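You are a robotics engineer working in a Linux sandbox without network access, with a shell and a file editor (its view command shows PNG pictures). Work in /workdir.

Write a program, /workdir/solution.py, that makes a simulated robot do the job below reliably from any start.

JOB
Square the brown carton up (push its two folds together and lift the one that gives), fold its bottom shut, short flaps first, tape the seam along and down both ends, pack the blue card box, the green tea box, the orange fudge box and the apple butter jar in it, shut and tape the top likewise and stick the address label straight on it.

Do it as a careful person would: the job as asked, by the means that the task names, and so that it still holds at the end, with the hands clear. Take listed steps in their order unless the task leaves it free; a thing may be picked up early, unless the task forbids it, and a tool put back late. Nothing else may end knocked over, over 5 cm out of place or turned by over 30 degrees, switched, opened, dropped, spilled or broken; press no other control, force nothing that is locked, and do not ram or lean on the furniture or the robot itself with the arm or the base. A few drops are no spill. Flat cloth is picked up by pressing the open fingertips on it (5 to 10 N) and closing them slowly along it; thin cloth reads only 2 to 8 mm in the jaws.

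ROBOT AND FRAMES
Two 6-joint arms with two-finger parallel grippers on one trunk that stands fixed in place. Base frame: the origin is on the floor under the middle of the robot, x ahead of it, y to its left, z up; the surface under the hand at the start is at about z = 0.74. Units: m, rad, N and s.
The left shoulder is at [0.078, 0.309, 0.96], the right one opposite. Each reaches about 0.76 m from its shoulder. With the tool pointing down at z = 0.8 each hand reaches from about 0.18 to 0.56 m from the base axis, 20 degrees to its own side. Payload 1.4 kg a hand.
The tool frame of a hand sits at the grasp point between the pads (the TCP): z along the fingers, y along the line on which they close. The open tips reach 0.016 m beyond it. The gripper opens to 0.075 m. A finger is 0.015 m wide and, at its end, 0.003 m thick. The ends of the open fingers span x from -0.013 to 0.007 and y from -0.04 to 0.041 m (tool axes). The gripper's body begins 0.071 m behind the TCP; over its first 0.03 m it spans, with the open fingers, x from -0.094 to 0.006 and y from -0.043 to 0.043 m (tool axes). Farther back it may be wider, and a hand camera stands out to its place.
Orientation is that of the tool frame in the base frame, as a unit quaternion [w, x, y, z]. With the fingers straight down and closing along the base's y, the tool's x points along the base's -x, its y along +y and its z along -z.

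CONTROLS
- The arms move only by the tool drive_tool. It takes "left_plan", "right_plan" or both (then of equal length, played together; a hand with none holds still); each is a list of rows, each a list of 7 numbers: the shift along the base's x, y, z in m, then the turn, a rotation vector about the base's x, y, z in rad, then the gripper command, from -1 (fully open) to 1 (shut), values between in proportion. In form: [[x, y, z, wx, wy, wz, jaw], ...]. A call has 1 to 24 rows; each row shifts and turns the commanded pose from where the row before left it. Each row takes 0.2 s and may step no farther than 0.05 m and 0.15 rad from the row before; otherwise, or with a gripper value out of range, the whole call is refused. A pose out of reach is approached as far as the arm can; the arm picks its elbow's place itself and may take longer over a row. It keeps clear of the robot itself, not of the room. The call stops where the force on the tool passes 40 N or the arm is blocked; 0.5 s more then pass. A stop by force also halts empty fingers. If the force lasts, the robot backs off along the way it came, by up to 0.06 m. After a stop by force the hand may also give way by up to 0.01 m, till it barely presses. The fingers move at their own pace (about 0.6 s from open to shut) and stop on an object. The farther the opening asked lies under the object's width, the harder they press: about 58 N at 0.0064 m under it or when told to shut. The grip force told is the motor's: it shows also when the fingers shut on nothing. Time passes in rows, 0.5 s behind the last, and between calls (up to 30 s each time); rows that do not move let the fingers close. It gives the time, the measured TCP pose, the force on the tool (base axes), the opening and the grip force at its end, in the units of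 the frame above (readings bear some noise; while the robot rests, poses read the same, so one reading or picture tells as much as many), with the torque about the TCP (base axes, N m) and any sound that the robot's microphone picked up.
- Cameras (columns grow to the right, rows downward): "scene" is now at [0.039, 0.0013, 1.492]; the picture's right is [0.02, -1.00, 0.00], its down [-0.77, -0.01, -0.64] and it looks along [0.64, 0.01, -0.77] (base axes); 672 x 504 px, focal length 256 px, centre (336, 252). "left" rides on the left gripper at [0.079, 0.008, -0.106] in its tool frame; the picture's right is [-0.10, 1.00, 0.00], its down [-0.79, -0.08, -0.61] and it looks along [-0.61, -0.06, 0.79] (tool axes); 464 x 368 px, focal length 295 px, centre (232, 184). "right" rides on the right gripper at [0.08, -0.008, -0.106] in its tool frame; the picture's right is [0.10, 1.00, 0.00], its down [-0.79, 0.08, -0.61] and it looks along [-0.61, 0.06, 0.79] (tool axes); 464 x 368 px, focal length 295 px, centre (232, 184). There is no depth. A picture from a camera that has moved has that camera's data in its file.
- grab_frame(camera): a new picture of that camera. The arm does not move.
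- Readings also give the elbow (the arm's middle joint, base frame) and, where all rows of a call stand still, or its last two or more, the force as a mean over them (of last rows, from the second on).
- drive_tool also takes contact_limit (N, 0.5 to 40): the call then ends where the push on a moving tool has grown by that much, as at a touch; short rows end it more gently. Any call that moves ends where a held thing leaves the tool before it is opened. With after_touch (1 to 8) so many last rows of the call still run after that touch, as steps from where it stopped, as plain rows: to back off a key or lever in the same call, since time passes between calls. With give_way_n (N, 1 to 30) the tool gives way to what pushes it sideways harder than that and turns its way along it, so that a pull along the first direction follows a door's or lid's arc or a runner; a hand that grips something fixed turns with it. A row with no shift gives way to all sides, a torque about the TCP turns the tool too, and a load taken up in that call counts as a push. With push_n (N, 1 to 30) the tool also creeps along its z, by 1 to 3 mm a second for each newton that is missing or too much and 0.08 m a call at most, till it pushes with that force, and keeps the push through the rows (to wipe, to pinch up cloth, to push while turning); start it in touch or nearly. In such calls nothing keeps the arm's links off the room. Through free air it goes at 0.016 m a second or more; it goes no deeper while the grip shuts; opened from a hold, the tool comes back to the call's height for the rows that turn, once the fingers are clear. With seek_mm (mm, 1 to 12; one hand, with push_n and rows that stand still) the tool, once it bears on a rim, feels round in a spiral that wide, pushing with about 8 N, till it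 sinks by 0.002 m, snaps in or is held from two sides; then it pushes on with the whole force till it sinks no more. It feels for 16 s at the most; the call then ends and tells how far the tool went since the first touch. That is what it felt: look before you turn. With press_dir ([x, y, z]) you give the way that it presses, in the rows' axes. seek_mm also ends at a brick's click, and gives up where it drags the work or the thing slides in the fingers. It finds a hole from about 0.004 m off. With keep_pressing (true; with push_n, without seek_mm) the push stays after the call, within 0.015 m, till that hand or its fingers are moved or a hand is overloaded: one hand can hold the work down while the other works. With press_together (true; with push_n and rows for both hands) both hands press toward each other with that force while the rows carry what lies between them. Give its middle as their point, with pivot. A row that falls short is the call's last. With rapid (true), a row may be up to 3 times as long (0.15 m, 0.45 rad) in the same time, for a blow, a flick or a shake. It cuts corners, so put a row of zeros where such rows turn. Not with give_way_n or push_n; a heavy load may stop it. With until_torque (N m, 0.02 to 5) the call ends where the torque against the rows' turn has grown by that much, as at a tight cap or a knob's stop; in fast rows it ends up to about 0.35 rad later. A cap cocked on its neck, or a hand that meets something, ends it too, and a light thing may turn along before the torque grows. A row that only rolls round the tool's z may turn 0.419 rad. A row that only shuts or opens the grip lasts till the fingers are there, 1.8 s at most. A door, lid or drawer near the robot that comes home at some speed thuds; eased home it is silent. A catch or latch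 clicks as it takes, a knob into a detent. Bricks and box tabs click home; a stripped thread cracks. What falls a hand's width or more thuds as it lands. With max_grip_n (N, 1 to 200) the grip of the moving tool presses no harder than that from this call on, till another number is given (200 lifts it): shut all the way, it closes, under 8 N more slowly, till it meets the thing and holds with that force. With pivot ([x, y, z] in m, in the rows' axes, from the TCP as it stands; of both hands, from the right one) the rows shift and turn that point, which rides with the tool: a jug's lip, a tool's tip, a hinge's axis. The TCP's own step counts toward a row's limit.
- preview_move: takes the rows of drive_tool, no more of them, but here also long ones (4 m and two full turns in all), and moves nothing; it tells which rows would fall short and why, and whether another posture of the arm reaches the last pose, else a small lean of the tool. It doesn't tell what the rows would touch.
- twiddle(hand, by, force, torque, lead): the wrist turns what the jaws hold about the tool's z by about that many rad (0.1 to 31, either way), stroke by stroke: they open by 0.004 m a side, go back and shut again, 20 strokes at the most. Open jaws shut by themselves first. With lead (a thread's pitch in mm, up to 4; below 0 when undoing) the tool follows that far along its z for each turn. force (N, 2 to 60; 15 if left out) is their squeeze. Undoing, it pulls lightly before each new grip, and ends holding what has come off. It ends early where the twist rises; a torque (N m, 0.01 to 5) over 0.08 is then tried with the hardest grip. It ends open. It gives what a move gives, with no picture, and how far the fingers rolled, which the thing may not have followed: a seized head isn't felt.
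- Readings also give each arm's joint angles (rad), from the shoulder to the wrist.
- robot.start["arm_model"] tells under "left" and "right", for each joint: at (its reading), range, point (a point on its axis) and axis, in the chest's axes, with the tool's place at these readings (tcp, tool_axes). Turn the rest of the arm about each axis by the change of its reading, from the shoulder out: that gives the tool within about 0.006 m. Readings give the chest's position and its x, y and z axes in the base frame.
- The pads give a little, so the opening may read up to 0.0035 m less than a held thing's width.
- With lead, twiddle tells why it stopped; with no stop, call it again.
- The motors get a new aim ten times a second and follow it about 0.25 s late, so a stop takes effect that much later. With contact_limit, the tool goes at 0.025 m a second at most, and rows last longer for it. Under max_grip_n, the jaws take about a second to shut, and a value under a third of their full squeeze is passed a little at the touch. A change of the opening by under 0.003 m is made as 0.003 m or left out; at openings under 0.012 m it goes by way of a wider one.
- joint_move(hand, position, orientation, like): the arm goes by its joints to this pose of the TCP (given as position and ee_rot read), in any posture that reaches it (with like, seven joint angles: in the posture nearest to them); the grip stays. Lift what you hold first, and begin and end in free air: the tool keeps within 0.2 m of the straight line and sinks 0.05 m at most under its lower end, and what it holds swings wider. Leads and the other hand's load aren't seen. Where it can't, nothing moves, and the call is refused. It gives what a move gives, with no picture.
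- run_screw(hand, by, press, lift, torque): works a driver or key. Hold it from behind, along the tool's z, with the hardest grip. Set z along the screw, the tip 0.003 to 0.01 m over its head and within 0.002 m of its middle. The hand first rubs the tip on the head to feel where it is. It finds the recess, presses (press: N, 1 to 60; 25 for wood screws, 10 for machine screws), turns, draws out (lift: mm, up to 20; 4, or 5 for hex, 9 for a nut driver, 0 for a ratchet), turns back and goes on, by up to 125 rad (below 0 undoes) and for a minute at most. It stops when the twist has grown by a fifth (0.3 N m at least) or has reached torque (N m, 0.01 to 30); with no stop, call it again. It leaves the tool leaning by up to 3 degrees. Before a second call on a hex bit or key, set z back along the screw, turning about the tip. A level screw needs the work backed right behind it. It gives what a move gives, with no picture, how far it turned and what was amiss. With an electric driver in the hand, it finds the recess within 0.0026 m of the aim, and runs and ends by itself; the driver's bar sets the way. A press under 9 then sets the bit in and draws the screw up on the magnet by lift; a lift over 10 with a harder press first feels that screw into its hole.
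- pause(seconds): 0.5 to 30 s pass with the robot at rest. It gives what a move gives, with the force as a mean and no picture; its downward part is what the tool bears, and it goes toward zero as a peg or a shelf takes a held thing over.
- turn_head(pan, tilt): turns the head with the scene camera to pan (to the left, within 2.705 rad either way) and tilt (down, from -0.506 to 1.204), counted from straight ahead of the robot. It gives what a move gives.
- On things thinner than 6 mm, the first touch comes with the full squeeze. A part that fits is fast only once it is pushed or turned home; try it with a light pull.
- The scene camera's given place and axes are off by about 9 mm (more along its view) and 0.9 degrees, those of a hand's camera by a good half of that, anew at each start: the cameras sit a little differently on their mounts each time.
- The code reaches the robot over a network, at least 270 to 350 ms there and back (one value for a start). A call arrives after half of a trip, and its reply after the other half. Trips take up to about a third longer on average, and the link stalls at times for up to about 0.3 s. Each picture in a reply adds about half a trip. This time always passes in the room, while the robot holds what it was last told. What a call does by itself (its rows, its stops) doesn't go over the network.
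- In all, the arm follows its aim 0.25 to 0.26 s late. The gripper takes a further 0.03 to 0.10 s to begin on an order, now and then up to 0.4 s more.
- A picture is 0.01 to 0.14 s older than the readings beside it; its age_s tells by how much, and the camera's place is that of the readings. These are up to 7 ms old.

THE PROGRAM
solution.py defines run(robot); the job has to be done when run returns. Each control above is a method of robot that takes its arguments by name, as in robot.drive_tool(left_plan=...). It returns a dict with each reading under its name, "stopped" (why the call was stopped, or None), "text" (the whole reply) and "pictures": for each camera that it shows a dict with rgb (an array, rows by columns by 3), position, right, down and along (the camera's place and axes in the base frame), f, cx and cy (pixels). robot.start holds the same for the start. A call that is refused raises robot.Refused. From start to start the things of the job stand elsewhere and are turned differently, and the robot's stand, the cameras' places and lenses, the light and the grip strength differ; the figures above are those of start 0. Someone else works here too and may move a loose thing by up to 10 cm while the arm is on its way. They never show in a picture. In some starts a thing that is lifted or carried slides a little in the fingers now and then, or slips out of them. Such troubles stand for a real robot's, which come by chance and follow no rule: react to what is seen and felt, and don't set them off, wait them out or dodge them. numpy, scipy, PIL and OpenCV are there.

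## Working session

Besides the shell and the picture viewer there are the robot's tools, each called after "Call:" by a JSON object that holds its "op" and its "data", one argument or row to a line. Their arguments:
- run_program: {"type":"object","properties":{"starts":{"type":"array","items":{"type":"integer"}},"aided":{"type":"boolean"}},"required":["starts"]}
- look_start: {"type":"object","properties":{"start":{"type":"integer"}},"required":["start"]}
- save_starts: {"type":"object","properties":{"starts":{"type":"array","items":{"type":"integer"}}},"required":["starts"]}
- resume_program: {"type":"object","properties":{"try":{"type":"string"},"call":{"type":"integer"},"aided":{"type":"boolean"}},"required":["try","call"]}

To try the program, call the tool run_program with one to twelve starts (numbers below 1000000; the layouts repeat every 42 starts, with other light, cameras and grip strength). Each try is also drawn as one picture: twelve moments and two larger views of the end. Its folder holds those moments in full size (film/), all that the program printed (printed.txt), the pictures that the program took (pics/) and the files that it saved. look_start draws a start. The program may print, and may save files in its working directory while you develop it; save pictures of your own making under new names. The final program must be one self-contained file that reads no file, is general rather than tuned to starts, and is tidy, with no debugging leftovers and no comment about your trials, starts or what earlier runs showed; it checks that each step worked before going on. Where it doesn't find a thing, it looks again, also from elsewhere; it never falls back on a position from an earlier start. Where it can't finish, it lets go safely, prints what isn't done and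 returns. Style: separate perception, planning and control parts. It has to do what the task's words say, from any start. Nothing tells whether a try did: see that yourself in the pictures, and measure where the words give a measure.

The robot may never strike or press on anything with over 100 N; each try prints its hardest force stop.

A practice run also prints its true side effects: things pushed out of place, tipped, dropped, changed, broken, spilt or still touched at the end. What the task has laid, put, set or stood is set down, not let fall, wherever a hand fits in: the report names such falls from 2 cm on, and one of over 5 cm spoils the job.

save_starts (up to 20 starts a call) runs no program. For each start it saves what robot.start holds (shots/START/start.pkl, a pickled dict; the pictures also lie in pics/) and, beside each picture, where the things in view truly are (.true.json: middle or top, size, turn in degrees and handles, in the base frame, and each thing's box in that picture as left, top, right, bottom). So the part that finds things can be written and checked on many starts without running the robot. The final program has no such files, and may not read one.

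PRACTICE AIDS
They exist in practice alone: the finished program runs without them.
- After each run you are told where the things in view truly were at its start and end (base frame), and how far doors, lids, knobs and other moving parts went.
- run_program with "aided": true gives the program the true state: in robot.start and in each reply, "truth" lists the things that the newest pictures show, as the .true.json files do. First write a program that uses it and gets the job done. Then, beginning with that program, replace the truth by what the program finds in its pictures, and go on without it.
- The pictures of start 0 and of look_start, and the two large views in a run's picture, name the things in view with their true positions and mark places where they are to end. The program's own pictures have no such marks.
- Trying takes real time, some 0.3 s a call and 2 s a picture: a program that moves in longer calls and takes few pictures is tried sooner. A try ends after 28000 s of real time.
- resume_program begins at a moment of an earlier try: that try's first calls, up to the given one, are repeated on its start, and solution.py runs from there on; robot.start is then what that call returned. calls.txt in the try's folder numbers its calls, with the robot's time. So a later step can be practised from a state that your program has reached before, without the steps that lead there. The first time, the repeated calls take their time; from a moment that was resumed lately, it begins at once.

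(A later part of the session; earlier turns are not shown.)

```bash
cd /workdir && cat src/40_perception.py && cat dv.py
```

```text
# ======================================================================================
# Perception
# ======================================================================================

def ramp(values, zero, one):
    return np.clip((values - zero) / (one - zero), 0, 1)


def filled(likeness):
    """The likeness with the print on its patches taken as part of them."""
    patches = cv2.morphologyEx(np.uint8(likeness > 0.5), cv2.MORPH_CLOSE, np.ones((3, 3)))
    cv2.drawContours(patches, cv2.findContours(patches, cv2.RETR_EXTERNAL, cv2.CHAIN_APPROX_SIMPLE)[0], -1, 1, -1)
    return np.maximum(likeness, cv2.erode(patches, np.ones((3, 3))))


@dataclass
class Camera(Frame):
    focal: float
    centre: np.ndarray

    @staticmethod
    def of(picture):
        return Camera(V(*picture['position']), np.c_[picture['right'], picture['down'], picture['along']],
                      picture['f'], V(picture['cx'], picture['cy']) - 0.5)

    def adjusted(self, errors):
        """The camera shifted and turned in its own axes."""
        return replace(self, origin=self.place(errors[:3]), axes=self.axes @ turn_of(errors[3:6]))

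    def project(self, points):
        local = self.local(points)
        return self.centre + self.focal * local[..., :2] / np.maximum(local[..., 2:], 0.02)

    def ground(self, pixels, z=TABLE_Z):
        u, v = np.moveaxis((pixels - self.centre) / self.focal, -1, 0)
        rays = self.along(u, v, 1)
        return self.origin + rays * ((z - self.origin[2]) / np.minimum(rays[..., 2:], -1e-3))


class View(Camera):
    """One picture, with its camera and with its colours told relative to the table's."""

    def __init__(self, camera, rgb):
        super().__init__(camera.origin, camera.axes, camera.focal, camera.centre)
        rgb = np.asarray(rgb, np.float32)
        self.shape = rgb.shape[:2]
        self.hidden = np.zeros(self.shape, bool)
        sample = rgb[self.mask([BASE.box((0.3, -0.6, TABLE_Z), (0.6, 0.35, TABLE_Z)).corners()])]
        sample = sample if len(sample) > 500 else rgb.reshape(-1, 3)
        pale = sample[sample.max(1) < 1.4 * sample.min(1) + 2]
        pale = pale if len(pale) > 100 else sample
        self.tone = rgb / np.median(pale[pale.mean(1) >= np.percentile(pale.mean(1), 50)], 0)
        self.light = self.tone.mean(2)
        self.tint = -np.diff(np.log(self.tone + 0.03))

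    def pixels(self, points):
        """Rows and columns in which the points are seen."""
        u, v = np.moveaxis(np.clip(self.project(points) + 0.5, 0, V(*self.shape[::-1]) - 1).astype(int), -1, 0)
        return v, u

    def draw(self, canvas, hulls, value=1, corner=0, zoom=1):
        for hull in hulls:
            pixels = np.clip((self.project(hull) - corner + 0.5) * zoom - 0.5, -9000, 9000)
            cv2.fillConvexPoly(canvas, cv2.convexHull(np.int32(np.round(pixels * 16))), value, shift=4)

    def mask(self, hulls, grow=0, dots=np.empty((0, 3))):
        canvas = np.zeros(self.shape, np.uint8)
        self.draw(canvas, hulls)
        canvas[self.pixels(dots)] = 1
        return (cv2.dilate if grow >= 0 else cv2.erode)(canvas, np.ones((2 * abs(grow) + 1,) * 2)) > 0

    def hide(self, centres, radii):
        """Mark what the given balls cover as not seen."""
        canvas = np.zeros(self.shape, np.uint8)
        rim = np.c_[disc(1, 0)[:, :2], np.zeros(16)] @ self.axes.T
        self.draw(canvas, [centre + rim * (1.1 * radius + 0.007) for centre, radius in zip(centres, radii)
                           if (centre - self.origin) @ self.axes[:, 2] > radius + 0.03])
        self.hidden |= cv2.morphologyEx(canvas, cv2.MORPH_CLOSE, np.ones((7, 7))) > 0

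    def brown(self):
        return ramp(self.tint.sum(-1), 0.1, 0.32)

    def dark(self):
        """Black, or a dark bluish grey, but not a shadow."""
        bluish = ramp(self.light, 0.7, 0.5) * ramp(self.tint.sum(-1), -0.02, -0.1)
        return np.maximum(ramp(self.light, 0.38, 0.26), bluish) * ramp(length(self.tint), 0.45, 0.3)

    def pale(self):
        return ramp(length(self.tint), 0.2, 0.1) * ramp(self.light, 0.4, 0.6)

    def red(self):
        return ramp(self.tint[..., 0] - np.abs(self.tint[..., 1]), 0.15, 0.45)

    def tinted(self, tint, spread, least):
        """How much each pixel has the hue of a tint, and at least the given share of its strength."""
        tint = V(*tint)
        share = self.tint @ tint / np.dot(tint, tint)
        askew = length(self.tint - share[..., None] * tint) / length(tint)
        return (ramp(share, least - 0.12, least + 0.12)
                * ramp(askew / np.maximum(share, 0.3), spread + 0.1, spread - 0.1))

    def plain(self):
        """Where the picture is bright and of one colour for some way round."""
        smooth, window = cv2.GaussianBlur(np.float32(self.tone), (0, 0), 1.2), np.ones((19, 19))
        spread = (cv2.dilate(smooth, window) - cv2.erode(smooth, window)).max(-1)
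        return (spread < 0.3 * self.light) & (self.light > 0.4) & ~self.hidden

    def blobs(self, likeness, z, smallest):
        """Places on a level of the patches that are alike, the largest first."""
        found = cv2.morphologyEx(np.uint8((likeness > 0.5) & ~self.hidden), cv2.MORPH_CLOSE, np.ones((3, 3)))
        _, _, stats, centres = cv2.connectedComponentsWithStats(found)
        places = self.ground(centres[1:], z)
        areas = stats[1:, cv2.CC_STAT_AREA] * (length(places - self.origin) / self.focal) ** 2
        return [places[i] for i in np.argsort(-areas) if areas[i] > smallest]


class Fit:
    """Fits the outline of a thing to evidence that is 1 on it, -1 off it and 0 where unknown."""

    def __init__(self, view, evidence, things, margin=0.05):
        self.view = view
        points = np.vstack([hull for thing in things for hull in thing.hulls()])
        pixels = view.project(points)
        pad = margin * view.focal / length(points.mean(0) - view.origin)
        size = V(*view.shape[::-1])
        self.corner = np.clip(pixels.min(0) - pad, 0, size - 2).astype(int)
        (u0, v0), (u1, v1) = self.corner, np.clip(pixels.max(0) + pad, self.corner + 2, size).astype(int)
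        self.zoom = int(np.clip(500 / max(u1 - u0, v1 - v0), 1, 5))
        crop = cv2.GaussianBlur(np.float32(np.where(view.hidden, 0, evidence)[v0:v1, u0:u1]), (0, 0), 0.9)
        self.evidence = cv2.resize(crop, None, fx=self.zoom, fy=self.zoom, interpolation=cv2.INTER_LINEAR)

    def outline(self, thing):
        canvas = np.zeros(self.evidence.shape, np.uint8)
        self.view.draw(canvas, thing.hulls(), 1, self.corner, self.zoom)
        self.view.draw(canvas, thing.holes(), 0, self.corner, self.zoom)
        return canvas

    def score(self, thing):
        """Evidence within the outline, in pixels."""
        canvas = self.outline(thing)
        return cv2.mean(self.evidence, canvas)[0] * cv2.countNonZero(canvas) / self.zoom ** 2

    def quality(self, thing):
        """Mean evidence within the outline, and the share of a band round it that speaks against it."""
        canvas = self.outline(thing)
        inner, outer = (cv2.dilate(canvas, np.ones((2 * n * self.zoom + 1,) * 2)) for n in (1, 4))
        return cv2.mean(self.evidence, canvas)[0], cv2.mean(np.maximum(self.evidence, 0), outer - inner)[0]

    def refine(self, guesses, steps, keep=3, stiffness=0.0, rounds=5):
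        """Climb from the best guesses by steps in the named fields, which halve each round."""
        names, sizes = list(steps), V(*steps.values())
        random = np.random.default_rng(0)
        results = []
        for guess in sorted(guesses, key=self.score, reverse=True)[:keep]:
            start = V(*[getattr(guess, name) for name in names])

            def varied(offset):
                return replace(guess, **dict(zip(names, start + offset * sizes)))

            def merit(offset):
                return self.score(varied(offset)) - np.sum(stiffness * offset ** 2)
            best = np.zeros(len(names))
            top = merit(best)
            for scale in 0.5 ** np.arange(rounds):
                for _ in range(12):
                    before = top
                    mixed = random.normal(size=(len(names), len(names))) / np.sqrt(len(names))
                    for move in np.vstack([np.eye(len(names)), mixed]) * scale:
                        for trial in (best + move, best - move):
                            if (value := merit(trial)) > top:
                                best, top = trial, value
                                break
                    if top < before + 0.05:
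                        break
            results.append((top, varied(best)))
        return max(results, key=lambda result: result[0])[1]


PLACE = dict(x=0.008, y=0.008, yaw=6)


def find_table(view):
    guesses = [Table(x, y, 0) for x in np.arange(0.1, 0.4, 0.05) for y in np.arange(-0.5, 0.2, 0.05)]
    fit = Fit(view, 2 * filled(view.pale()) - 1, guesses)
    table = fit.refine(guesses, dict(x=0.02, y=0.02, yaw=2), keep=1, rounds=4)
    return table if fit.quality(table)[0] > 0.2 else None


def find_leaflet(view, table):
    evidence = np.where(view.mask(table.hulls(), 1), 0, 2 * filled(view.pale() * (view.light > 0.65)) - 1)
    guesses = [Leaflet(x, y, 0) for x in np.arange(0.45, 0.85, 0.03) for y in np.arange(-0.6, 0.3, 0.04)]
    leaflet = Fit(view, evidence, guesses).refine(guesses, PLACE)
    fit = Fit(view, evidence, [leaflet])
    leaflet = fit.refine([leaflet], PLACE)
    return leaflet if fit.quality(leaflet)[0] > 0.1 else None


def brown_print(view, leaflet):
    """Points of the leaflet that look like card."""
    a, b, d = leaflet.hulls()[0][[0, 1, 2]]
    up, across = np.meshgrid(np.linspace(0, 1, 100), np.linspace(0, 1, 140))
    points = a + np.outer(up, b - a) + np.outer(across, d - a)
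    return points[view.brown()[view.pixels(points)] > 0.3]


def likeness(view, thing):
    """How much each pixel looks like a good, the feeder or the gun."""
    if isinstance(thing, Good):
        return filled(view.tinted(thing.tint, *thing.tolerance))
    return view.dark() if isinstance(thing, Feeder) else filled(view.red())


def guesses_at(thing, place):
    """Ways in which a thing can lie so that a patch of its colour is at the place."""
    if isinstance(thing, Good):
        yaws, offsets = [0] if thing.round else range(0, 180, 15), [NIL]
    elif isinstance(thing, Feeder):
        yaws, offsets = range(-75, 76, 15), [V(x, y, 0) for x in (-0.015, 0, 0.015) for y in (-0.015, 0, 0.015)]
    else:
        yaws, offsets = range(-90, 91, 15), [Gun.ROLL, Gun(0, 0, 0).handle().origin * (1, 1, 0)]
    return [replace(thing, x=x, y=y, yaw=yaw) for yaw in yaws for offset in offsets
            for x, y, _ in [place - Rz(yaw) @ offset]]


def find_thing(view, thing, allowed):
    """The best fit of a good, the feeder or the gun at the patches that have its colour."""
    alike = likeness(view, thing)
    height = 0.8 * thing.points()[:, 2].max() + 0.2 * TABLE_Z
    found = []
    for place in [p for p in view.blobs(alike, height, 4e-4) if allowed(p)][:4]:
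        guesses = guesses_at(thing, place)
        fit = Fit(view, 2 * alike - 1, guesses)
        best = fit.refine(guesses, PLACE)
        inside, around = fit.quality(best)
        if allowed(best.points().mean(0)):
            found.append((inside - 2 * around, best))
    quality, best = max(found, key=lambda pair: pair[0], default=(0, None))
    return best if quality > 0.2 else None


def carton_evidence(view, scene):
    """Brown speaks for the carton only in front of what is pale, since floors and goods can be brown too."""
    evidence = 2 * view.brown() - 1
    others = [box.corners() for thing in scene.things(scene.leaflet, scene.carton) for box in thing.boxes()]
    sure = (view.mask(scene.table.hulls() + scene.leaflet.hulls(), -1)
            & ~view.mask(others, 1, scene.brown_print))
    return np.where(sure, evidence, np.minimum(evidence, 0))


def fit_carton(view, evidence, shape, free):
    """The carton in one shape, near its place or else anywhere, and the merit of that fit."""
    anywhere = [replace(shape, x=x, y=y, yaw=yaw) for x in np.arange(0.25, 0.62, 0.04)
                for y in np.arange(-0.4, 0.12, 0.04) for yaw in range(-40, 61, 20)]
    for guesses in ([shape], anywhere):
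        carton = Fit(view, evidence, guesses, 0.12).refine(guesses, dict(x=0.02, y=0.02, yaw=10), rounds=3)
        fit = Fit(view, evidence, [carton])
        carton = fit.refine([carton], {**PLACE, **free})
        inside, around = fit.quality(carton)
        if inside > 0.3 and around < 0.08:
            return carton, fit.score(carton)
    return None, 0


def find_carton(view, scene, shapes, free):
    """The best fit in any of the shapes. An open box lies or stands in one outline; lying, it is dark in front."""
    def merit(fit):
        carton, score = fit
        if carton and carton.tail_shut and not carton.standing:
            opening, whole = view.mask([carton.panels()[4:8, 2]]), view.mask(carton.hulls())
            score *= 1.32 - 0.4 * view.light[opening].mean() / view.light[whole].mean()
        return score
    evidence = carton_evidence(view, scene)
    return max((fit_carton(view, evidence, shape, free) for shape in shapes), key=merit)[0]


def has_moved(view, scene, thing, most=0.014):
    """Whether what can be seen of a thing speaks against its being where it was."""
    evidence = carton_evidence(view, scene) if isinstance(thing, Carton) else 2 * likeness(view, thing) - 1
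    fit = Fit(view, evidence, [thing])
    area = cv2.countNonZero(fit.outline(thing)) / fit.zoom ** 2
    refit = fit.refine([thing], PLACE, stiffness=0.004 * area, rounds=3)
    return fit.quality(thing)[0] < -0.15 or length(refit.points() - thing.points()).max() > most


def find_held_gun(view, before, gun):
    """How the gun sits in the hand, from what has changed since a view without it."""
    change = ramp(length(view.tint - before.tint) + 0.6 * np.abs(view.light - before.light), 0.15, 0.4)
    fit = Fit(view, np.where(before.hidden, 0, 2 * change - 1), [gun])
    gun = fit.refine([gun], dict(slid=0.005, tipped=3), stiffness=3)
    return gun if fit.quality(gun)[0] > 0.2 else None


def is_taped(view, carton):
    """Whether the seam and the left wall below it are more orange than the card beside them."""
    along = np.r_[np.linspace(-0.1, 0.1, 12), [Carton.LONG / 2] * 2][:, None]
    heights = np.r_[[Carton.CARD / 2] * 12, -0.013, -0.03][:, None]
    seam, card = (view.tint.sum(-1)[view.pixels(carton.rim.at(V(-across, across), along, heights))]
                  for across in (0.011, 0.052))
    return (seam.mean(1) > np.median(card) + 0.25).all()


def find_fingertip(view, empty, pose, reach):
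    """Pixel of the shut fingers' tip, within reach of where it should be, against a view without them."""
    zoom, radius = 5, 9
    expected = view.project(pose.place(TIP))
    corner, size = np.round(expected).astype(int) - radius - reach, 2 * (radius + reach) + 1
    if corner.min() < 0 or (corner + size > view.shape[::-1]).any():
        return None
    window = np.s_[corner[1]:corner[1] + size, corner[0]:corner[0] + size]
    now, before = view.tone[window], empty.tone[window]
    hulls = [pose.place(hull) for hull in SHUT_FINGERS]
    beside = ~view.mask(hulls, 2)[window]
    change = np.float32(length(now - before * np.median(now[beside] / (before[beside] + 1e-3), 0)))
    cover = ramp(change / np.maximum(cv2.dilate(change, np.ones((7, 7))), 0.2), 0.15, 0.7)
    cover = cv2.resize(np.float32(cover), None, fx=zoom, fy=zoom, interpolation=cv2.INTER_LINEAR)
    shape = np.zeros(cover.shape, np.uint8)
    view.draw(shape, hulls, 1, corner, zoom)
    margin = reach * zoom
    shape = cv2.GaussianBlur(np.float32(shape), (0, 0), 0.6 * zoom)[margin:-margin, margin:-margin]
    middle = len(shape) // 2
    weight = cv2.circle(np.zeros_like(shape), (middle, middle), middle, 1, -1)
    misfit, _, shift, _ = cv2.minMaxLoc(cv2.matchTemplate(cover, shape, cv2.TM_SQDIFF, mask=weight))
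    shift = (V(*shift) - margin) / zoom
    good = misfit < 0.25 * (shape * weight).sum() and np.abs(shift).max() < reach
    return expected + shift if good else None


class Calibration:
    """Errors of the scene camera's mount and of the arms, from fingertips seen in pictures.

    The unknowns are of unit spread. With the tool straight down in front of its shoulder, an arm's
    TCP is nearly where it is read, whatever the errors of its joints.
    """

    MOUNT = np.r_[0.006, 0.006, 0.009, np.radians([0.6] * 3)]
    ZEROS = np.radians([0.4, 0.15, 0.15, 2.4, 1.2, 2.7])
    PLACE, NOISE = 0.0015, 0.55

    def __init__(self):
        self.unknowns, self.covariance = np.zeros(24), np.eye(24)
        self.sightings = []
        self.levers = {}
        for arm in ARMS:
            arm.errors = np.zeros(9)
            self.levers[arm] = arm.jacobian(arm.solve(V(0.33, 0.3 * arm.side, 0.95), DOWN)[0], NIL)

    def camera(self, camera, unknowns=None):
        return camera.adjusted(self.MOUNT * (self.unknowns if unknowns is None else unknowns)[:6])

    def errors(self, arm, unknowns):
        own = unknowns[6:15] if arm is LEFT else unknowns[15:]
        zeros = self.ZEROS * own[:6]
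        return np.r_[zeros, self.PLACE * own[6:] - zeros @ self.levers[arm]]

    def pixel(self, unknowns, camera, arm, joints):
        tcp, turn = arm.chain(joints, self.errors(arm, unknowns))[:2]
        return self.camera(camera, unknowns).project(tcp + turn @ TIP)

    def doubt(self, *sighting):
        """Covariance of the pixel at which a fingertip should be seen."""
        centre = self.pixel(self.unknowns, *sighting)
        slopes = np.stack([self.pixel(self.unknowns + step, *sighting) - centre
                           for step in 0.01 * np.eye(24)], -1) / 0.01
        return slopes @ self.covariance @ np.swapaxes(slopes, -1, -2) + self.NOISE ** 2 * np.eye(2)

    def add(self, pixel, *sighting):
        self.sightings.append((pixel, sighting))

        def residuals(unknowns):
            misses = np.ravel([self.pixel(unknowns, *seen) - at for at, seen in self.sightings])
            return np.r_[unknowns, 2.5 * np.arcsinh(misses / self.NOISE / 2.5)]
        solution = least_squares(residuals, self.unknowns)
        self.unknowns, self.covariance = solution.x, np.linalg.inv(solution.jac.T @ solution.jac)
        for arm in ARMS:
            arm.errors = self.errors(arm, self.unknowns)


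import pickle,glob,cv2,numpy as np
def logs(run,start='*'):
    for d in sorted(glob.glob(f'/workdir/runs/{run}_start{start}'),key=lambda d:int(d.split('start')[1])):
        try: L=pickle.load(open(d+'/log.pkl','rb'))
        except FileNotFoundError: continue
        for e in L: e['pic']['rgb']=cv2.imdecode(e['pic']['rgb'],1); e['T']={t['name']:t for t in e.get('truth') or []}
        yield int(d.split('start')[1]),L
def mont(ims,c,name='a'):
    ims=list(ims)
    while len(ims)%c: ims.append(ims[0]*0)
    cv2.imwrite(f'/workdir/v/{name}.png',np.vstack([np.hstack(ims[i:i+c]) for i in range(0,len(ims),c)])[...,::-1])
def pose(e,a):
    from core import Frame,V,Rotation
    w,x,y,z=e[a.name+'_ee_rot']; return Frame(V(*e[a.name+'_position']),Rotation.from_quat([x,y,z,w]).as_matrix())
def joints(e,a): return np.array(e[a.name+'_joint angles'])[[0,1,3,4,5,6]]
np.set_printoptions(precision=1,suppress=True,linewidth=200)
def view_of(e):
    """the view and state that the program had at a logged picture"""
    import core as c
    c.ROBOT=None; S=c.loads(e['state']); cam=c.Camera.of(e['pic']); C=c.Calibration(); C.unknowns=S['unknowns']
    for a,x in zip(c.ARMS,S['errors']): a.errors=x
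    if e['camera']=='scene':
        v=c.View(C.camera(cam),e['pic']['rgb']); v.hidden|=v.mask([c.PLATFORM.corners()],2)
        for a in c.ARMS: v.hide(*a.balls(joints(e,a),e[a.name+'_finger_gap']))
    else:
        a=c.LEFT if e['camera']=='left' else c.RIGHT; read=pose(e,a); true=c.Frame(*a.chain(joints(e,a))[:2])
        v=c.View(c.replace(cam,origin=true.place(read.local(cam.origin)),axes=true.axes@read.axes.T@cam.axes),e['pic']['rgb'])
        x,r=a.balls(joints(e,a),e[a.name+'_finger_gap']); v.hide(x[:len(c.HAND)-5],r[:len(c.HAND)-5]-.004)
    return v,S['scene']
def overlay(v,rgb,things,z=2,dim=True):
    im=cv2.resize(rgb,None,fx=z,fy=z,interpolation=cv2.INTER_CUBIC)
    if dim: m=cv2.resize(np.uint8(v.hidden),None,fx=z,fy=z)>0; im[m]=im[m]//2+np.uint8([0,0,60])
    for t,col in things:
        for h in (t.hulls() if t else []): cv2.polylines(im,[cv2.convexHull(np.int32((v.project(h)+.5)*z*16-8))],True,col,1,cv2.LINE_AA,4)
    return im
def check(run,step):
    """the job as it stood at a checkpoint"""
    import core as c
    c.ROBOT=None; c.DevJob=type('DevJob',(c.Job,),{}); c.DevEye=type('DevEye',(c.Eye,),{})
    C=pickle.load(open(sorted(glob.glob('/workdir/runs/%s*'%run))[-1]+'/checks.pkl','rb')); k,=[k for k in C if k.startswith(step)]
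    job,err=c.loads(C[k][1])
    for a,x in zip(c.ARMS,err): a.errors=x
    return job
```

```bash
cd /workdir && cat src/30_things.py && sed -n '/^def stowing/,$p' src/60_scripts.py | head -150
```

```text
# ======================================================================================
# Things
# ======================================================================================

def disc(radius, *heights):
    angles = np.arange(0, 360, 22.5)
    return np.vstack([vectors(radius * cosd(angles), radius * sind(angles), z) for z in heights])


@dataclass(frozen=True)
class Thing:
    """Something that stands on the table: boxes give its bulk, hulls its outline in a picture."""
    x: float
    y: float
    yaw: float

    @property
    def frame(self):
        return Frame.level(self.x, self.y, self.yaw)

    def boxes(self):
        raise NotImplementedError

    def hulls(self):
        return [box.corners() for box in self.boxes()]

    def holes(self):
        return []

    def points(self, spacing=0.04):
        return np.vstack([box.points(spacing) for box in self.boxes()])

    def apart(self, other):
        return np.hypot(self.x - other.x, self.y - other.y)

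    def toward(self, other, shares):
        """Frames on the way to the place of another."""
        return Frame.level(self.x + (other.x - self.x) * shares, self.y + (other.y - self.y) * shares,
                           self.yaw + (other.yaw - self.yaw) * shares)


@dataclass(frozen=True)
class Table(Thing):
    """Its frame lies in the middle of the near edge."""
    DEPTH, WIDTH = 0.65, 1.2

    def boxes(self):
        return [self.frame.box((0, -self.WIDTH / 2, -0.03), (self.DEPTH, self.WIDTH / 2, 0))]

    def hulls(self):
        return [self.boxes()[0].corners()[1::2]]

    def inset(self, points):
        """How far points lie within the edges."""
        x, y, _ = np.moveaxis(self.frame.local(points), -1, 0)
        return np.min([x, self.DEPTH - x, self.WIDTH / 2 - np.abs(y)], 0)


@dataclass(frozen=True)
class Leaflet(Thing):
    """A board that leans away from the robot; its frame lies on its foot."""
    WIDTH, HEIGHT, LEAN = 0.42, 0.297, 28

    def boxes(self):
        return [self.frame.child(NIL, Ry(self.LEAN)).box((-0.004, -self.WIDTH / 2, 0),
                                                         (0.05, self.WIDTH / 2, self.HEIGHT))]

    def hulls(self):
        return [self.frame.child(NIL, Ry(self.LEAN)).box((0, -self.WIDTH / 2, 0),
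                                                         (0, self.WIDTH / 2, self.HEIGHT)).corners()]


LABEL = V(0.114, 0.076, 0)


@dataclass(frozen=True)
class Feeder(Thing):
    """The label lies on top and juts out toward the frame's -x."""
    name = 'label feeder'
    HEIGHT, LABEL_AT = 0.075, -0.026

    def boxes(self):
        return [self.frame.box((-0.056, -0.057, 0), (0.056, 0.057, self.HEIGHT)), self.label()]

    def label(self):
        return Box(self.frame.at(self.LABEL_AT, 0, self.HEIGHT), self.frame.axes, LABEL / 2)

    def hulls(self):
        return [self.boxes()[0].corners()]

    def holes(self):
        return [self.label().corners()]


@dataclass(frozen=True)
class Good(Thing):
    name: str
    size: tuple
    tint: tuple                         # log of red over green and of green over blue
    tolerance: tuple                    # spread in hue and least share of the tint's strength
    round: bool = False
    z: float = TABLE_Z

    @property
    def frame(self):
        return Frame.level(self.x, self.y, self.yaw, self.z)

    def boxes(self):
        long, wide, high = self.size
        return [self.frame.box((-long / 2, -wide / 2, 0), (long / 2, wide / 2, high))]

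    def hulls(self):
        """Of the jar, only the lid."""
        long, _, high = self.size
        return [self.frame.place(disc(long / 2, high - 0.011, high))] if self.round else super().hulls()


GOODS = [Good(0, 0, 0, 'blue card box', (0.09, 0.058, 0.02), (-0.33, -0.55), (0.5, 0.3)),
         Good(0, 0, 0, 'green tea box', (0.1, 0.052, 0.038), (-0.42, 0.46), (0.5, 0.22)),
         Good(0, 0, 0, 'orange fudge box', (0.075, 0.048, 0.03), (0.62, 0.8), (0.4, 0.5)),
         Good(0, 0, 0, 'apple butter jar', (0.048, 0.048, 0.048), (0.17, 0.63), (0.27, 0.4), round=True)]


@dataclass(frozen=True)
class Gun(Thing):
    """The tape gun on its side; its frame lies under the roller, with x from handle to roller."""
    name = 'tape gun'
    ROLL = V(-0.117, 0.056, 0)
    HANDLE = 0.022                      # its width in the jaws
    MIDDLE = 0.029                      # height of the tape's and the handle's middle
    WEIGHT, CENTRE = 4.5, V(-0.155, 0.05, MIDDLE)

    def handle(self):
        return self.frame.box((-0.294, 0.02, 0.013), (-0.175, 0.045, 0.045))

    def boxes(self):
        return [self.handle(), self.frame.box((-0.12, -0.013, 0), (0.013, 0.035, 0.056)),
                *[self.frame.child(self.ROLL, Rz(yaw)).box((-0.056, -0.03, 0), (0.056, 0.03, 0.058))
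                  for yaw in (0, 60, 120)]]

    def hulls(self):
        """Only the red parts: handle and hub."""
        return [self.handle().corners(), self.frame.place(self.ROLL + disc(0.038, 0.056))]


@dataclass(frozen=True)
class HeldGun:
    """The gun in a hand, and how it has slid and tipped from the grasp that was meant."""
    hand: Frame
    meant: Frame
    slid: float = 0.0
    tipped: float = 0.0

    @property
    def grasp(self):
        """The tool's frame in the gun's."""
        return Frame(self.meant.origin - V(self.slid, 0, 0), Ry(-self.tipped) @ self.meant.axes)

    def hulls(self):
        """Handle, roll, plate, and the tape from the roll to the roller."""
        roller, roll = disc(0.013, 0.005, 0.053), Gun.ROLL + disc(0.056, 0.005, 0.053)
        plate = np.vstack([disc(0.013, 0), Gun.ROLL + disc(0.03, 0)])
        parts = Gun(0, 0, 0).handle().corners() - TABLE_Z * UP, roll, plate, np.vstack([roller, roll[3::16]])
        return [self.hand.place(self.grasp.local(part)) for part in parts]

    def holes(self):
        return []


@dataclass(frozen=True)
class Carton(Thing):
    """The carton, lying on a long wall or standing on one end, with its frame on the table.

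    The lead end faces the robot or is up. Flap angles count inward from straight on; those of the
    lead end are, as it stands, the near, right, far and left flap's.
    """
    standing: bool = False
    shear: float = 2.0                  # angle between the walls: 0 flat, 90 square
    near: float = 0.0
    right: float = 0.0
    far: float = 0.0
    left: float = 0.0
    tail_shut: bool = False

    name = 'carton'
    LONG, WIDE, WALL, FLAP, CARD = 0.2234, 0.1634, 0.101, 0.08, 0.0035

    @property
    def rim(self):
        """Frame in the middle of the upper flaps' hinges, as the carton stands."""
        return self.frame.child(V(0, 0, self.WALL + (0.002 if self.tail_shut else self.FLAP + 0.001)))

    def panels(self):
        """The four corners of each wall, then of each lead flap, then of each open tail flap."""
        slant = self.WIDE * V(sind(self.shear), -cosd(self.shear), 0)
        first = V(0, self.LONG / 2, 0) - (slant / 2 if self.standing else 0)
        ring = first + np.array([NIL, V(0, -self.LONG, 0), V(0, -self.LONG, 0) + slant, slant])
        start, end = ring, np.roll(ring, -1, 0)
        inward = np.cross(UP, end - start) / length(end - start)[:, None]
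        angles = V(self.near, self.right, self.far, self.left)[:, None]
        sunk = V(0, 0.004, 0, 0.004)[:, None] * UP
        reach = self.FLAP * (cosd(angles) * UP + sind(angles) * inward)

        def strip(low, high):
            return np.stack([start + low, end + low, end + high, start + high], 1)
        quads = [strip(-self.WALL * UP, NIL), strip(-sunk, reach - sunk)]
        if not self.tail_shut:
            quads.append(strip(-self.WALL * UP, sunk - (self.WALL + self.FLAP) * UP))
        if self.standing:
            return self.rim.place(np.concatenate(quads))
        return self.frame.child(V(-self.WALL / 2, 0, self.CARD), Ry(-90)).place(np.concatenate(quads))

    def hulls(self):
        panels = self.panels()
        return [*panels, panels[:4, 0] if self.tail_shut else panels[8:, 2]]

    def boxes(self):
        boxes = []
        for a, b, _, d in self.panels():
            u, v = (b - a) / length(b - a), (d - a) / length(d - a)
            boxes.append(Box((b + d) / 2, np.c_[u, v, np.cross(u, v)],
                             V(length(b - a), length(d - a), self.CARD) / 2))
        return boxes


@dataclass
class Scene:
    """What is known to be where."""
    table: Table
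    leaflet: Leaflet
    brown_print: np.ndarray             # points of the leaflet that could be taken for the carton
    feeder: Feeder = None
    gun: Gun = None
    carton: Carton = None
    goods: dict = field(default_factory=dict)

    def things(self, *without):
        things = [self.leaflet, self.feeder, self.gun, self.carton, *self.goods.values()]
        return [thing for thing in things if thing and not any(thing is out for out in without)]

    def room(self, *without):
        return Room([box for thing in self.things(*without) for box in thing.boxes()], self.table.boxes())
```

```bash
cd /workdir && grep -n "^def \|^class \|^[A-Z_]* = " src/60_scripts.py | tail -32; sed -n '/^STOWAGE/,$p' src/60_scripts.py
```

```text
25:def plan_retreat(here, room):
37:def tilted(lean, left=0.0, roll=0.0):
42:def downward(force):
46:def plan_drag(flat, target, room):
60:def plan_squaring(flat, room, most=140):
92:def plan_raising(arm, tube, target, room):
124:def plan_ends(frames, room, rise=0.05):
143:def plan_tumble(carton, tube, room):
157:def plan_shift(carton, target, room):
164:def flap_keys(outward, angles, lever, along, clear=0.005, force=1.0):
179:def steadied(carton):
183:def plan_steadying(carton, target, room):
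204:HOLD_GAP = 0.056
207:def plan_short_flaps(carton, room, *beside):
238:def plan_long_flaps(carton, room, *beside):
270:def plan_holding(carton, room):
278:GUN_GRASP = Frame(V(-0.197, 0.0325, Gun.MIDDLE - 0.004), tilted(8, 0, 180))
279:GUN_GAP = 0.062
282:def in_hand(thing, grasp):
287:def grasping(arm, frame, grasp, gap, *rises):
292:def plan_gun_lift(gun, room):
300:def plan_gun_slide(gun, target, room):
311:def plan_gun_pull(gun, room):
323:def plan_taping(carton, grasp, room):
357:def good_grasp(good, spin, lean, left=0.0, deepest=0.022):
363:def with_held(plan, good):
371:def plan_move(arm, good, target, room):
388:STOWAGE = {'blue card box': (0.04, 20, None), 'green tea box': (-0.032, 0, None),
390:PACKING_DEPTH = 0.014
393:def plan_stowing(good, carton, room):
408:def plan_packing(good, carton, room):
417:def plan_labelling(feeder, carton, room):
STOWAGE = {'blue card box': (0.04, 20, None), 'green tea box': (-0.032, 0, None),
           'orange fudge box': (-0.032, 0, 'green tea box'), 'apple butter jar': (0.042, 16, 'blue card box')}
PACKING_DEPTH = 0.014


def plan_stowing(good, carton, room):
    """The right hand, which fits the carton only lengthwise, enters at the middle and goes over to a wall."""
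    across, lean, under = STOWAGE[good.name]
    floor = 0.008 + sum(below.size[2] for below in GOODS if below.name == under) + good.size[1] / 2 * sind(lean)
    over = Carton.WALL + Carton.FLAP + 0.025 - floor
    grasp = good_grasp(good, np.zeros((1, 1)), 0, deepest=PACKING_DEPTH)

    def phase(gap, shares, rises):
        leans = lean * np.interp(rises, (0.07, over), (1, 0.4))
        frames = carton.frame.child(vectors(across * shares, 0.01, floor + rises), Ry(-leans) @ Rz(-90))
        return room, grasping(RIGHT, frames, grasp, gap, 0)
    return choose([0], phase(0, V(0.3, 0.4, 1, 1), V(over, 0.07, 0.03, 0)),
                  phase(good.size[1] + 0.01, V(1, 1, 0.4, 0.3) - V(0, 0.01, 0, 0) * lean, V(0, 0.025, 0.07, over)))


def plan_packing(good, carton, room):
    """Take a good from the table and stow it."""
    spin, = choices(range(0, 360, 30) if good.round else (0, 180))
    grasp, outside = good_grasp(good, spin, 0, deepest=PACKING_DEPTH), room.holding(*carton.boxes())
    plan = choose(0 * spin, (outside, grasping(RIGHT, good.frame, grasp, min(OPEN, good.size[1] + 0.024), 0.07, 0)),
                  (outside, grasping(RIGHT, good.frame, grasp, 0, 0.07)))
    return with_held(plan + plan_stowing(good, carton, room), good)


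def plan_labelling(feeder, carton, room):
    """The left hand draws the label off and lays it along one half of the top; the right rubs it down."""
    rim, top = carton.rim.child(V(0, 0, Carton.CARD / 2)), carton.boxes()
    askew, roll, half = choices((0, 15, -15, 30, -30, 45), (-90, 90), (-1, 1))
    hold = vectors(-LABEL[0] / 2 + 0.016, 0.018 * sind(askew) * 2, 0)

    def at_feeder(gap, back, up):
        turn = Rz(-askew) @ tilted(78, 0, roll)
        points = hold + vectors(-np.array(back) * cosd(askew), np.array(back) * sind(askew), up)
        return room.holding(*top).touching(feeder.boxes()[0]), Path(LEFT, points, turn, gap).within(feeder.label())

    def at_carton(gap, back, up):
        label = rim.child(vectors(0.038 * half, 0.008, 0), Rz(-90))
        points = hold + vectors(-np.array(back) * cosd(askew), np.array(back) * sind(askew), up)
        return (room.holding(feeder.boxes()[0]).touching(*top),
                Path(LEFT, points, Rz(-askew) @ tilted(68, 0, roll), gap).within(label))
    plan = choose((askew / 15) ** 2 + (roll > 0) / 2,
                  at_feeder(0.026, (0.05, 0.036, 0), (0.03, 0, 0)),
                  at_feeder(0, (0.01, 0.03, 0.05, 0.05), (0.003, 0.013, 0.043, 0.11)),
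                  at_carton(0, (-0.014, -0.014, -0.008, -0.003, 0), (0.11, 0.068, 0.04, 0.02, 0.007)),
                  at_carton(0.009, (0, 0.03, 0.06), (0.011, 0.014, 0.06)))

    middle = np.sign(rim.local(plan.paths[2].points[-1])[0]) * 0.038
    lean, roll = choices((30, 40, -30), (0, 45, 90, -45, -90))

    def rub(across, along, up, force):
        return Path(RIGHT, vectors(middle + np.array(across), along, up), tilted(lean, 15, roll), 0,
                    downward(force)).within(rim)
    room = room.holding(feeder.boxes()[0]).touching(*top)
    return plan + choose((lean / 60) ** 2, (room.beside(plan.paths[2][-1:]), rub(0, -0.025, (0.04, 0.006, 0), (0, 0, 8))),
                         (room, rub((0, 0.02, 0.02, -0.02, -0.02), (0.058, 0.058, -0.042, -0.042, 0.058), 0, 7)),
                         (room, rub(-0.02, 0.058, (0.005, 0.05), 0)))
```

```bash
cd /workdir && cat > t1.py <<'E'
from dv import *; import core as c
s,L=next(logs('087'))
ims=[]
for e in L:
    if e['n'] in (789,800):
        v,S=view_of(e); 
        t=c.true_thing(e['truth'],S.feeder) if e.get('truth') else None
        print(e['n'],e['camera'],S.feeder,t)
        ims.append(overlay(v,e['pic']['rgb'],[(S.feeder,(0,255,0)),(t,(255,0,0))],z=1))
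        ims.append(np.uint8(np.dstack([v.dark()*255]*3)))
mont(ims,2)
E
python t1.py
```

```text
789 left Feeder(x=np.float64(0.5852696053774997), y=np.float64(0.13812673067285097), yaw=np.float64(0.5656663109802496)) None
800 left Feeder(x=np.float64(0.5863072379974436), y=np.float64(0.13786563799398052), yaw=np.float64(0.5268558155403831)) None
```

View /workdir/v/a.png

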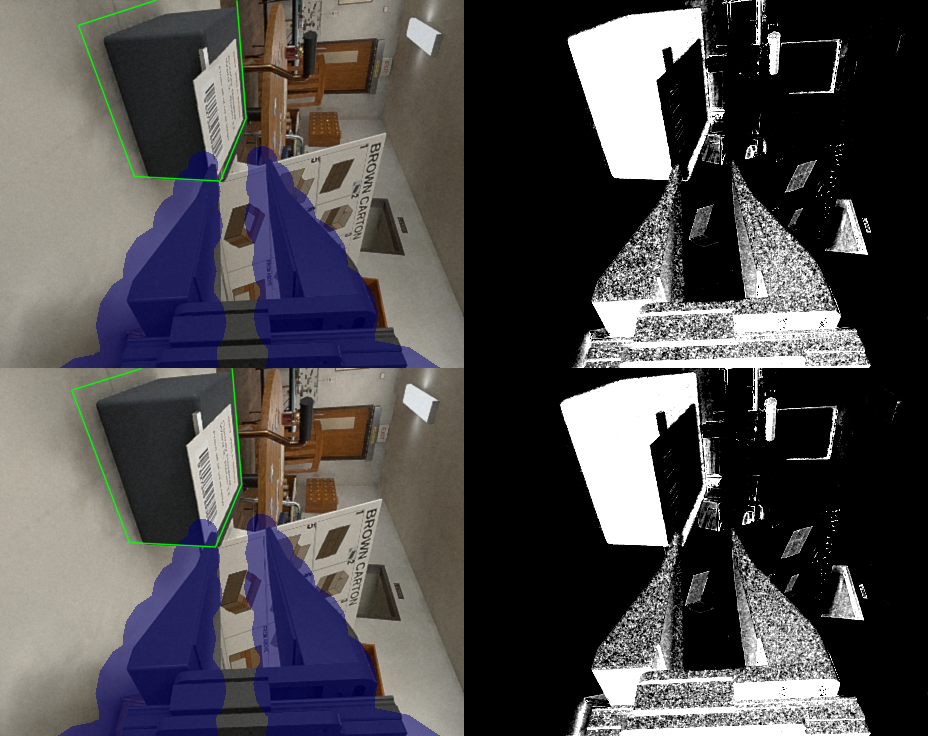

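```bash
cd /workdir && cat ed.py && python - <<'E'
from ed import *
sub('80','self.eye.confirm(feeder, LEFT)','self.eye.confirm(feeder)')
sub('80','self.eye.confirm(carton, LEFT)','self.eye.confirm(carton)')
E
python build.py e_job.py 087 "stick" "PEEK='stick'" TRIES=1 ORACLE=False; cat src/70_control.py; cat src/hook.py
```

```text
def sub(f,a,b,n=1):
    f='/workdir/'+f if '/' in f or f.endswith('.py') else __import__('glob').glob('/workdir/src/%s_*.py'%f)[0]
    s=open(f).read(); assert s.count(a)>=1,(f,a); assert n!=1 or s.count(a)==1,('many',f,a); open(f,'w').write(s.replace(a,b))
def between(f,a,b,new):
    """replace from the start of a up to (not including) b"""
    f='/workdir/'+f if '/' in f or f.endswith('.py') else __import__('glob').glob('/workdir/src/%s_*.py'%f)[0]
    s=open(f).read(); assert s.count(a)==1,(f,a,s.count(a)); i=s.index(a); j=s.index(b,i+1) if b else len(s); open(f,'w').write(s[:i]+new+s[j:])
resume 087_start19 call 784 87832
# ======================================================================================
# Control
# ======================================================================================

class Driver:
    """Moves the arms along paths. A push is made by aiming beyond the place with the soft joints."""

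    def __init__(self, robot):
        self.robot = robot
        self.reading = dict(robot.start)
        self.heard = set()
        self.aim, self.key, self.bias, self.give = {}, {}, {}, {}
        self.load = dict.fromkeys(ARMS)         # weight and its centre in the tool frame
        for arm in ARMS:
            self.restart(arm, self.gap(arm))

    def joints(self, arm):
        return np.array(self.reading[f'{arm.name}_joint angles'])[[0, 1, 3, 4, 5, 6]]

    def pose(self, arm):
        return Frame(*arm.chain(self.joints(arm))[:2])

    def read_pose(self, arm):
        """The pose as the robot reckons it, in which its rows count."""
        w, x, y, z = self.reading[f'{arm.name}_ee_rot']
        return Frame(V(*self.reading[f'{arm.name}_position']), Rotation.from_quat([x, y, z, w]).as_matrix())

    def gap(self, arm):
        return self.reading[f'{arm.name}_finger_gap']

    def is_parked(self, arm):
        return np.abs(self.joints(arm) - Arm.PARKED).max() < 0.15

    def where(self, arm, spot=TIP):
        return self.pose(arm).place(spot)

    def here(self, arm):
        """The hand's measured pose as a path of one key."""
        key, pose = self.key[arm], self.pose(arm)
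        return replace(key, points=pose.place(key.spot), turns=pose.axes, pushes=NIL)

    def error(self, arm):
        """From where the hand's spot is to where it should be."""
        key = self.key[arm]
        return key.points[0] - self.where(arm, key.spot)

    def restart(self, arm, gap, held=None):
        pose = self.pose(arm)
        self.aim[arm] = self.read_pose(arm)
        self.key[arm] = Path(arm, pose.place(TIP), pose.axes, gap, held=held)
        self.bias[arm] = self.give[arm] = NIL

    def call(self, name, **arguments):
        try:
            reply = getattr(self.robot, name)(**arguments)
        except self.robot.Refused as refusal:
            raise Setback(f'{name} was refused: {refusal}') from None
        self.reading.update(reply)
        self.heard.update((reply.get('heard') or '').split(', '))
        return reply

    def pause(self, seconds):
        self.call('pause', seconds=seconds)

    def command(self, paths, **options):
        """Send the keys of the paths, which are close together, as rows."""
        courses = {}
        for path in paths:
            arm = path.arm
            joints = replace(path, pushes=path.pushes + self.bias[arm]).aims()[0]
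            if self.load[arm]:
                weight, centre = self.load[arm]
                joints = joints + weight * arm.jacobian(path.joints()[0], centre)[..., 2] / Arm.STIFFNESS
            tcp, turns = arm.ideal(joints.clip(Arm.LOW + (0.02, 0.02, 0.4, 0.02, 0.1, 0.02), Arm.HIGH - 0.02))[:2]
            courses[arm] = (Path(arm, self.aim[arm].origin, self.aim[arm].axes, path.gaps[0], spot=NIL)
                            + Path(arm, tcp, turns, path.gaps, spot=NIL))
        counts = np.max([course.steps(0.048) for course in courses.values()], 0)
        courses = {arm: course[:1] + course.divided(counts) for arm, course in courses.items()}
        for first in range(0, counts.sum(), 24):
            plans = {}
            for arm, course in courses.items():
                part = course[first:first + 25]
                plans[f'{arm.name}_plan'] = np.c_[np.diff(part.points, axis=0),
                                                  turn_between(part.turns[:-1], part.turns[1:]),
                                                  np.clip(1 - 2 * part.gaps[1:] / OPEN, -1, 1)].tolist()
            reply = self.call('drive_tool', **plans, **options)
            for arm, course in courses.items():
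                last = min(first + 24, len(course) - 1)
                self.aim[arm] = Frame(course.points[last], course.turns[last])
            if reply['stopped'] or 'out of reach' in reply['text']:
                for arm in ARMS if reply['stopped'] else courses:
                    self.restart(arm, self.key[arm].gaps[0], self.key[arm].held)
                raise Setback(reply['stopped'] or 'an arm fell short')
        for path in paths:
            self.key[path.arm] = path[-1:].shifted(-self.give[path.arm])

    def follow(self, *paths, step=0.02, every=200, steer=(), press=(), guard=None, until=None):
        """Go along the paths together, looking at the readings after every so many rows.

        Arms in steer are brought back to their paths. Arms in press are steered across their push
        and go along it as far as it takes to keep it up. A lag over guard is a setback, and the
        sound named in until ends the move.
        """
        courses = [self.key[path.arm] + path for path in paths]
        if any(course[1:].joints()[1].min() < -0.02 for course in courses):
            raise Setback('the move is out of reach')
        counts = np.max([course.steps(step) for course in courses], 0)
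        courses = [course.divided(counts) for course in courses]
        for first in range(0, counts.sum(), every):
            for course in courses:
                self.swing_bias(course.arm, course.pushes[first])
            self.command([course[first:first + every].shifted(self.give[course.arm]) for course in courses])
            for path in paths:
                if guard and length(self.error(path.arm)) > guard:
                    raise Setback(f'the {path.arm.name} hand met something')
                if path.arm in steer or path.arm in press:
                    self.correct(path.arm, path.arm in press)
            if until in self.heard:
                break

    def swing_bias(self, arm, push):
        """What a push has lacked turns along with it."""
        before = self.key[arm].pushes[0]
        if min(length(before), length(push)) > 1 and before @ push > 0:
            self.bias[arm] = turn_of(np.cross(before, push) / length(before) / length(push)) @ self.bias[arm]

    def correct(self, arm, pressing=False):
        key, error = self.key[arm], self.error(arm)
        directions = np.eye(3)
        self.give[arm] = NIL
        if pressing and length(key.pushes[0]) > 1:
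            normal, *across = np.linalg.svd(key.pushes)[2]
            directions = np.array(across)
            self.bias[arm] = self.bias[arm] - normal * (self.bias[arm] @ normal)
            self.give[arm] = -normal * np.clip(error @ normal, -0.025, 0.025)
        jacobian = arm.jacobian(self.joints(arm), key.spot) @ directions.T
        softness = jacobian.T @ (jacobian / Arm.STIFFNESS[:, None])
        bias = self.bias[arm] + 0.6 * np.linalg.solve(softness, directions @ error) @ directions
        self.bias[arm] = bias * min(1, (4 if pressing else 7) / max(length(bias), 1e-9))

    def felt(self, arm):
        """How far off its path a pressing hand has met the surface; it goes on from there."""
        give, self.give[arm] = self.give[arm], NIL
        self.key[arm] = self.key[arm].shifted(give)
        return give

    def settle(self, *arms, within=0.0015, tries=5):
        """Work off what friction leaves between free hands and their places."""
        for _ in range(tries):
            off = [arm for arm in arms if length(self.error(arm)) > within]
            if not off:
                break
            for arm in off:
                self.correct(arm)
            self.command([self.key[arm] for arm in off])

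    def relax(self, *arms):
        """Stop pushing and stay where the hands are."""
        for arm in arms:
            self.bias[arm] = self.give[arm] = NIL
            self.key[arm] = replace(self.here(arm), pushes=self.key[arm].pushes)
        self.follow(*[self.here(arm) for arm in arms])

    def unload(self, arm):
        self.load[arm], self.key[arm] = None, replace(self.key[arm], held=None)

    def grip(self, arm, gap, force=200):
        """Move the fingers alone and tell the opening that they come to."""
        self.key[arm] = replace(self.key[arm], gaps=gap)
        jaw = float(np.clip(1 - 2 * gap / OPEN, -1, 1))
        self.call('drive_tool', **{f'{arm.name}_plan': [[0] * 6 + [jaw]]}, max_grip_n=force)
        return self.gap(arm)

    def travel(self, path, room):
        """Go through free air to the first key of a path."""
        arm, goal = path.arm, replace(path[:1], pushes=NIL)
        room = room.beside(self.here(other(arm)))
        gap = max(goal.gaps[0], self.gap(arm)) if goal.held is None else self.gap(arm)
        postures = [self.joints(arm), *room.route(arm, self.joints(arm), goal.joints()[0][0], gap, goal.held)]
        stride = 0.11 if goal.held is None else 0.07
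        joints = np.concatenate([[*np.linspace(a, b, int(np.abs(b - a).max() / stride) + 2)[1:], b]
                                 for a, b in zip(postures, postures[1:])])
        tcp, turns = arm.chain(joints)[:2]
        self.bias[arm] = self.give[arm] = NIL
        self.command([replace(goal, points=tcp + turns @ goal.spot, turns=turns)])
        pose, aim = self.read_pose(arm), self.aim[arm]
        off, skew = pose.origin - aim.origin, turn_between(aim.axes, pose.axes)
        if goal.held is None and length(off) < 0.04:
            share = 0.9 if length(off) > 0.008 or length(skew) > 0.06 else 0.3
            self.aim[arm] = Frame(aim.origin + share * off, turn_of(share * skew) @ aim.axes)


import pickle,base64,zlib,time,io,traceback
np.set_printoptions(precision=1,suppress=True,linewidth=200)
CHECK=None; STOP=None; ORACLE=True; TRIES=1; TILT=''; PEEK=''; FINE=''; FIX=''
class Dev:
    def __init__(s,robot):
        s.robot=robot; s.start=robot.start; s.Refused=robot.Refused; s.n=CHECK[1] if CHECK else 0; s.log=[]; s.calls=[]; s.last=dict(robot.start); s.truth={}; s.note=''; s.checks={}; s.job=None
    def __getattr__(s,name):
        def f(**k):
            r=getattr(s.robot,name)(**k); s.n+=1; s.last.update(r)
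            if 'out of reach' in r.get('text',''): print([l[:400] for l in r['text'].split('\n') if 'reach' in l])
            if r.get('truth'): s.truth={t['name']:t for t in r['truth']}
            s.calls.append((s.n,name,{a:b for a,b in r.items() if a not in('pictures','truth','text')},s.note))
            if name=='grab_frame':
                d={a:b for a,b in s.last.items() if a not in('pictures','arm_model','text')}; p=dict(r['pictures'][k['camera']])
                p['rgb']=cv2.imencode('.png',p['rgb'])[1]; d.update(pic=p,camera=k['camera'],n=s.n,note=s.note)
                if s.job: d['state']=dumps(dict(scene=s.job.eye.scene,unknowns=s.job.eye.calibration.unknowns,errors=[a.errors for a in ARMS],key=s.job.driver.key))
                s.log.append(d)
            return r
        return f
    def save(s):
        pickle.dump(s.log,open('log.pkl','wb')); pickle.dump(s.calls,open('calls.pkl','wb')); pickle.dump(s.checks,open('checks.pkl','wb'))
def dumps(obj):
    class P(pickle.Pickler):
        def persistent_id(s,o):
            if isinstance(o,Arm): return o.name.upper()
            if isinstance(o,Dev): return 'ROBOT'
            if isinstance(o,type) and globals().get(o.__name__) is o and o.__module__==Arm.__module__: return o.__name__
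    f=io.BytesIO(); P(f).dump(obj); return zlib.compress(f.getvalue())
def loads(blob):
    class U(pickle.Unpickler):
        def persistent_load(s,k): return globals()[k]
    return U(io.BytesIO(zlib.decompress(blob))).load()
def true_carton(T,like):
    sides=['back','right','front','left'] if like.tail_shut else ['front','right','back','left']; lead,tail=('top','bottom') if like.tail_shut else ('bottom','top')
    now=lambda k:T.get('brown carton '+k,{}).get('now'); ch={}
    if now('left wall') is not None: sh=now('left wall')
    elif now('back wall') is not None: sh=180-now('back wall')
    elif now('right wall') is not None: sh=now('right wall')
    else: sh=like.shear if not like.tail_shut else 90
    ch['shear']=180-sh if like.tail_shut else sh
    for k,s in zip(('near','right','far','left'),sides):
        if now(f'{s} {lead} flap') is not None: ch[k]=now(f'{s} {lead} flap')
    best=None
    for standing in(False,True):
        c=replace(like,standing=standing,**ch); o=replace(c,x=0,y=0,yaw=0); P=o.panels(); A=[];B=[]
        for i,s in enumerate(sides):
            hinge=P[4+i,:2].mean(0); wall=P[i]; ax=wall[3]-wall[0]; ax=ax/length(ax); top=wall[2:].mean(0)
            for k,p in((f'{s} {lead} flap',hinge),(f'{s} {tail} flap',top-ax*(.101-.004*(i%2))),(f'{s} wall',top-ax*.0505)):
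                t=T.get('brown carton '+k)
                if t: A.append(p); B.append(t['pivot'] if 'flap' in k else t['centre'])
        w=P[sides.index('front')]; ax=(w[3]-w[0])/length(w[3]-w[0]); mid=w[2:].mean(0)-ax*.0505; u=(w[1]-w[0])/length(w[1]-w[0]); I=T.get('brown carton inside')
        if 'brown carton' in T: A.append(mid); B.append(T['brown carton']['centre'])
        if len(A)<4 and I:
            p=mid+.0817*np.cross(ax,u)+.045*ax*(-1 if like.tail_shut else 1); yaw=like.yaw+wrapped(I['yaw']+90-like.yaw,180)
            for k in(-.1,.1): A.append(p+V(0,k,0)); B.append(I['top']+Rz(yaw)@V(0,k,0))
        elif len(A)==1:
            yaw=like.yaw+wrapped(T['brown carton']['yaw']+90-like.yaw,180); A=[mid+V(0,k,0) for k in(-.1,.1)]; B=[B[0]+Rz(yaw)@V(0,k,0) for k in(-.1,.1)]
        if len(A)<2: return None,9
        A,B=np.array(A),np.array(B); r=least_squares(lambda q:(Frame.level(*q,0).place(A)-B).ravel(),[like.x,like.y,like.yaw],x_scale=[1,1,300]); e=np.abs(r.fun).max()
        if best is None or e<best[1]: best=replace(c,x=r.x[0],y=r.x[1],yaw=r.x[2]),e
        if standing and len(A)>3:
            R=Rotation.align_vectors(B-B.mean(0),A-A.mean(0))[0].as_matrix(); foot=B.mean(0)+R@(V(-.083,0,TABLE_Z)-A.mean(0)); global TILT
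            TILT='ypr %d,%d,%d'%tuple(Rotation.from_matrix(R).as_euler('ZYX',degrees=True))+' foot %d,%d,%d'%tuple((foot-TABLE_Z*UP)*1000)
    return best
def true_thing(T,like):
    if isinstance(like,Good) and like.name in T: t=T[like.name]; return replace(like,x=t['centre'][0],y=t['centre'][1],yaw=0 if like.round else t['yaw'])
    if isinstance(like,Gun) and 'red tape gun' in T: t=T['red tape gun']; c=V(*t['centre'])+Rz(t['yaw'])@V(.1405,-.0495,0); return Gun(c[0],c[1],t['yaw'])
    if isinstance(like,Feeder) and 'address label' in T: t=T['address label']; c=V(*t['centre'])+Rz(t['yaw']+90)@V(.026,0,0); return Feeder(c[0],c[1],t['yaw']+90)
def brief(c): return '%.0f %.0f %.0f'%(c.x*1000,c.y*1000,c.yaw)+(' %s s%.0f [%.0f %.0f %.0f %.0f]'%('up' if c.standing else 'ly',c.shear,c.near,c.right,c.far,c.left) if isinstance(c,Carton) else '')
def diff(a,b): return 'none' if a is None else '%.0f,%.0f,%.0f'%((a.x-b.x)*1000,(a.y-b.y)*1000,wrapped(a.yaw-b.yaw,180))
```

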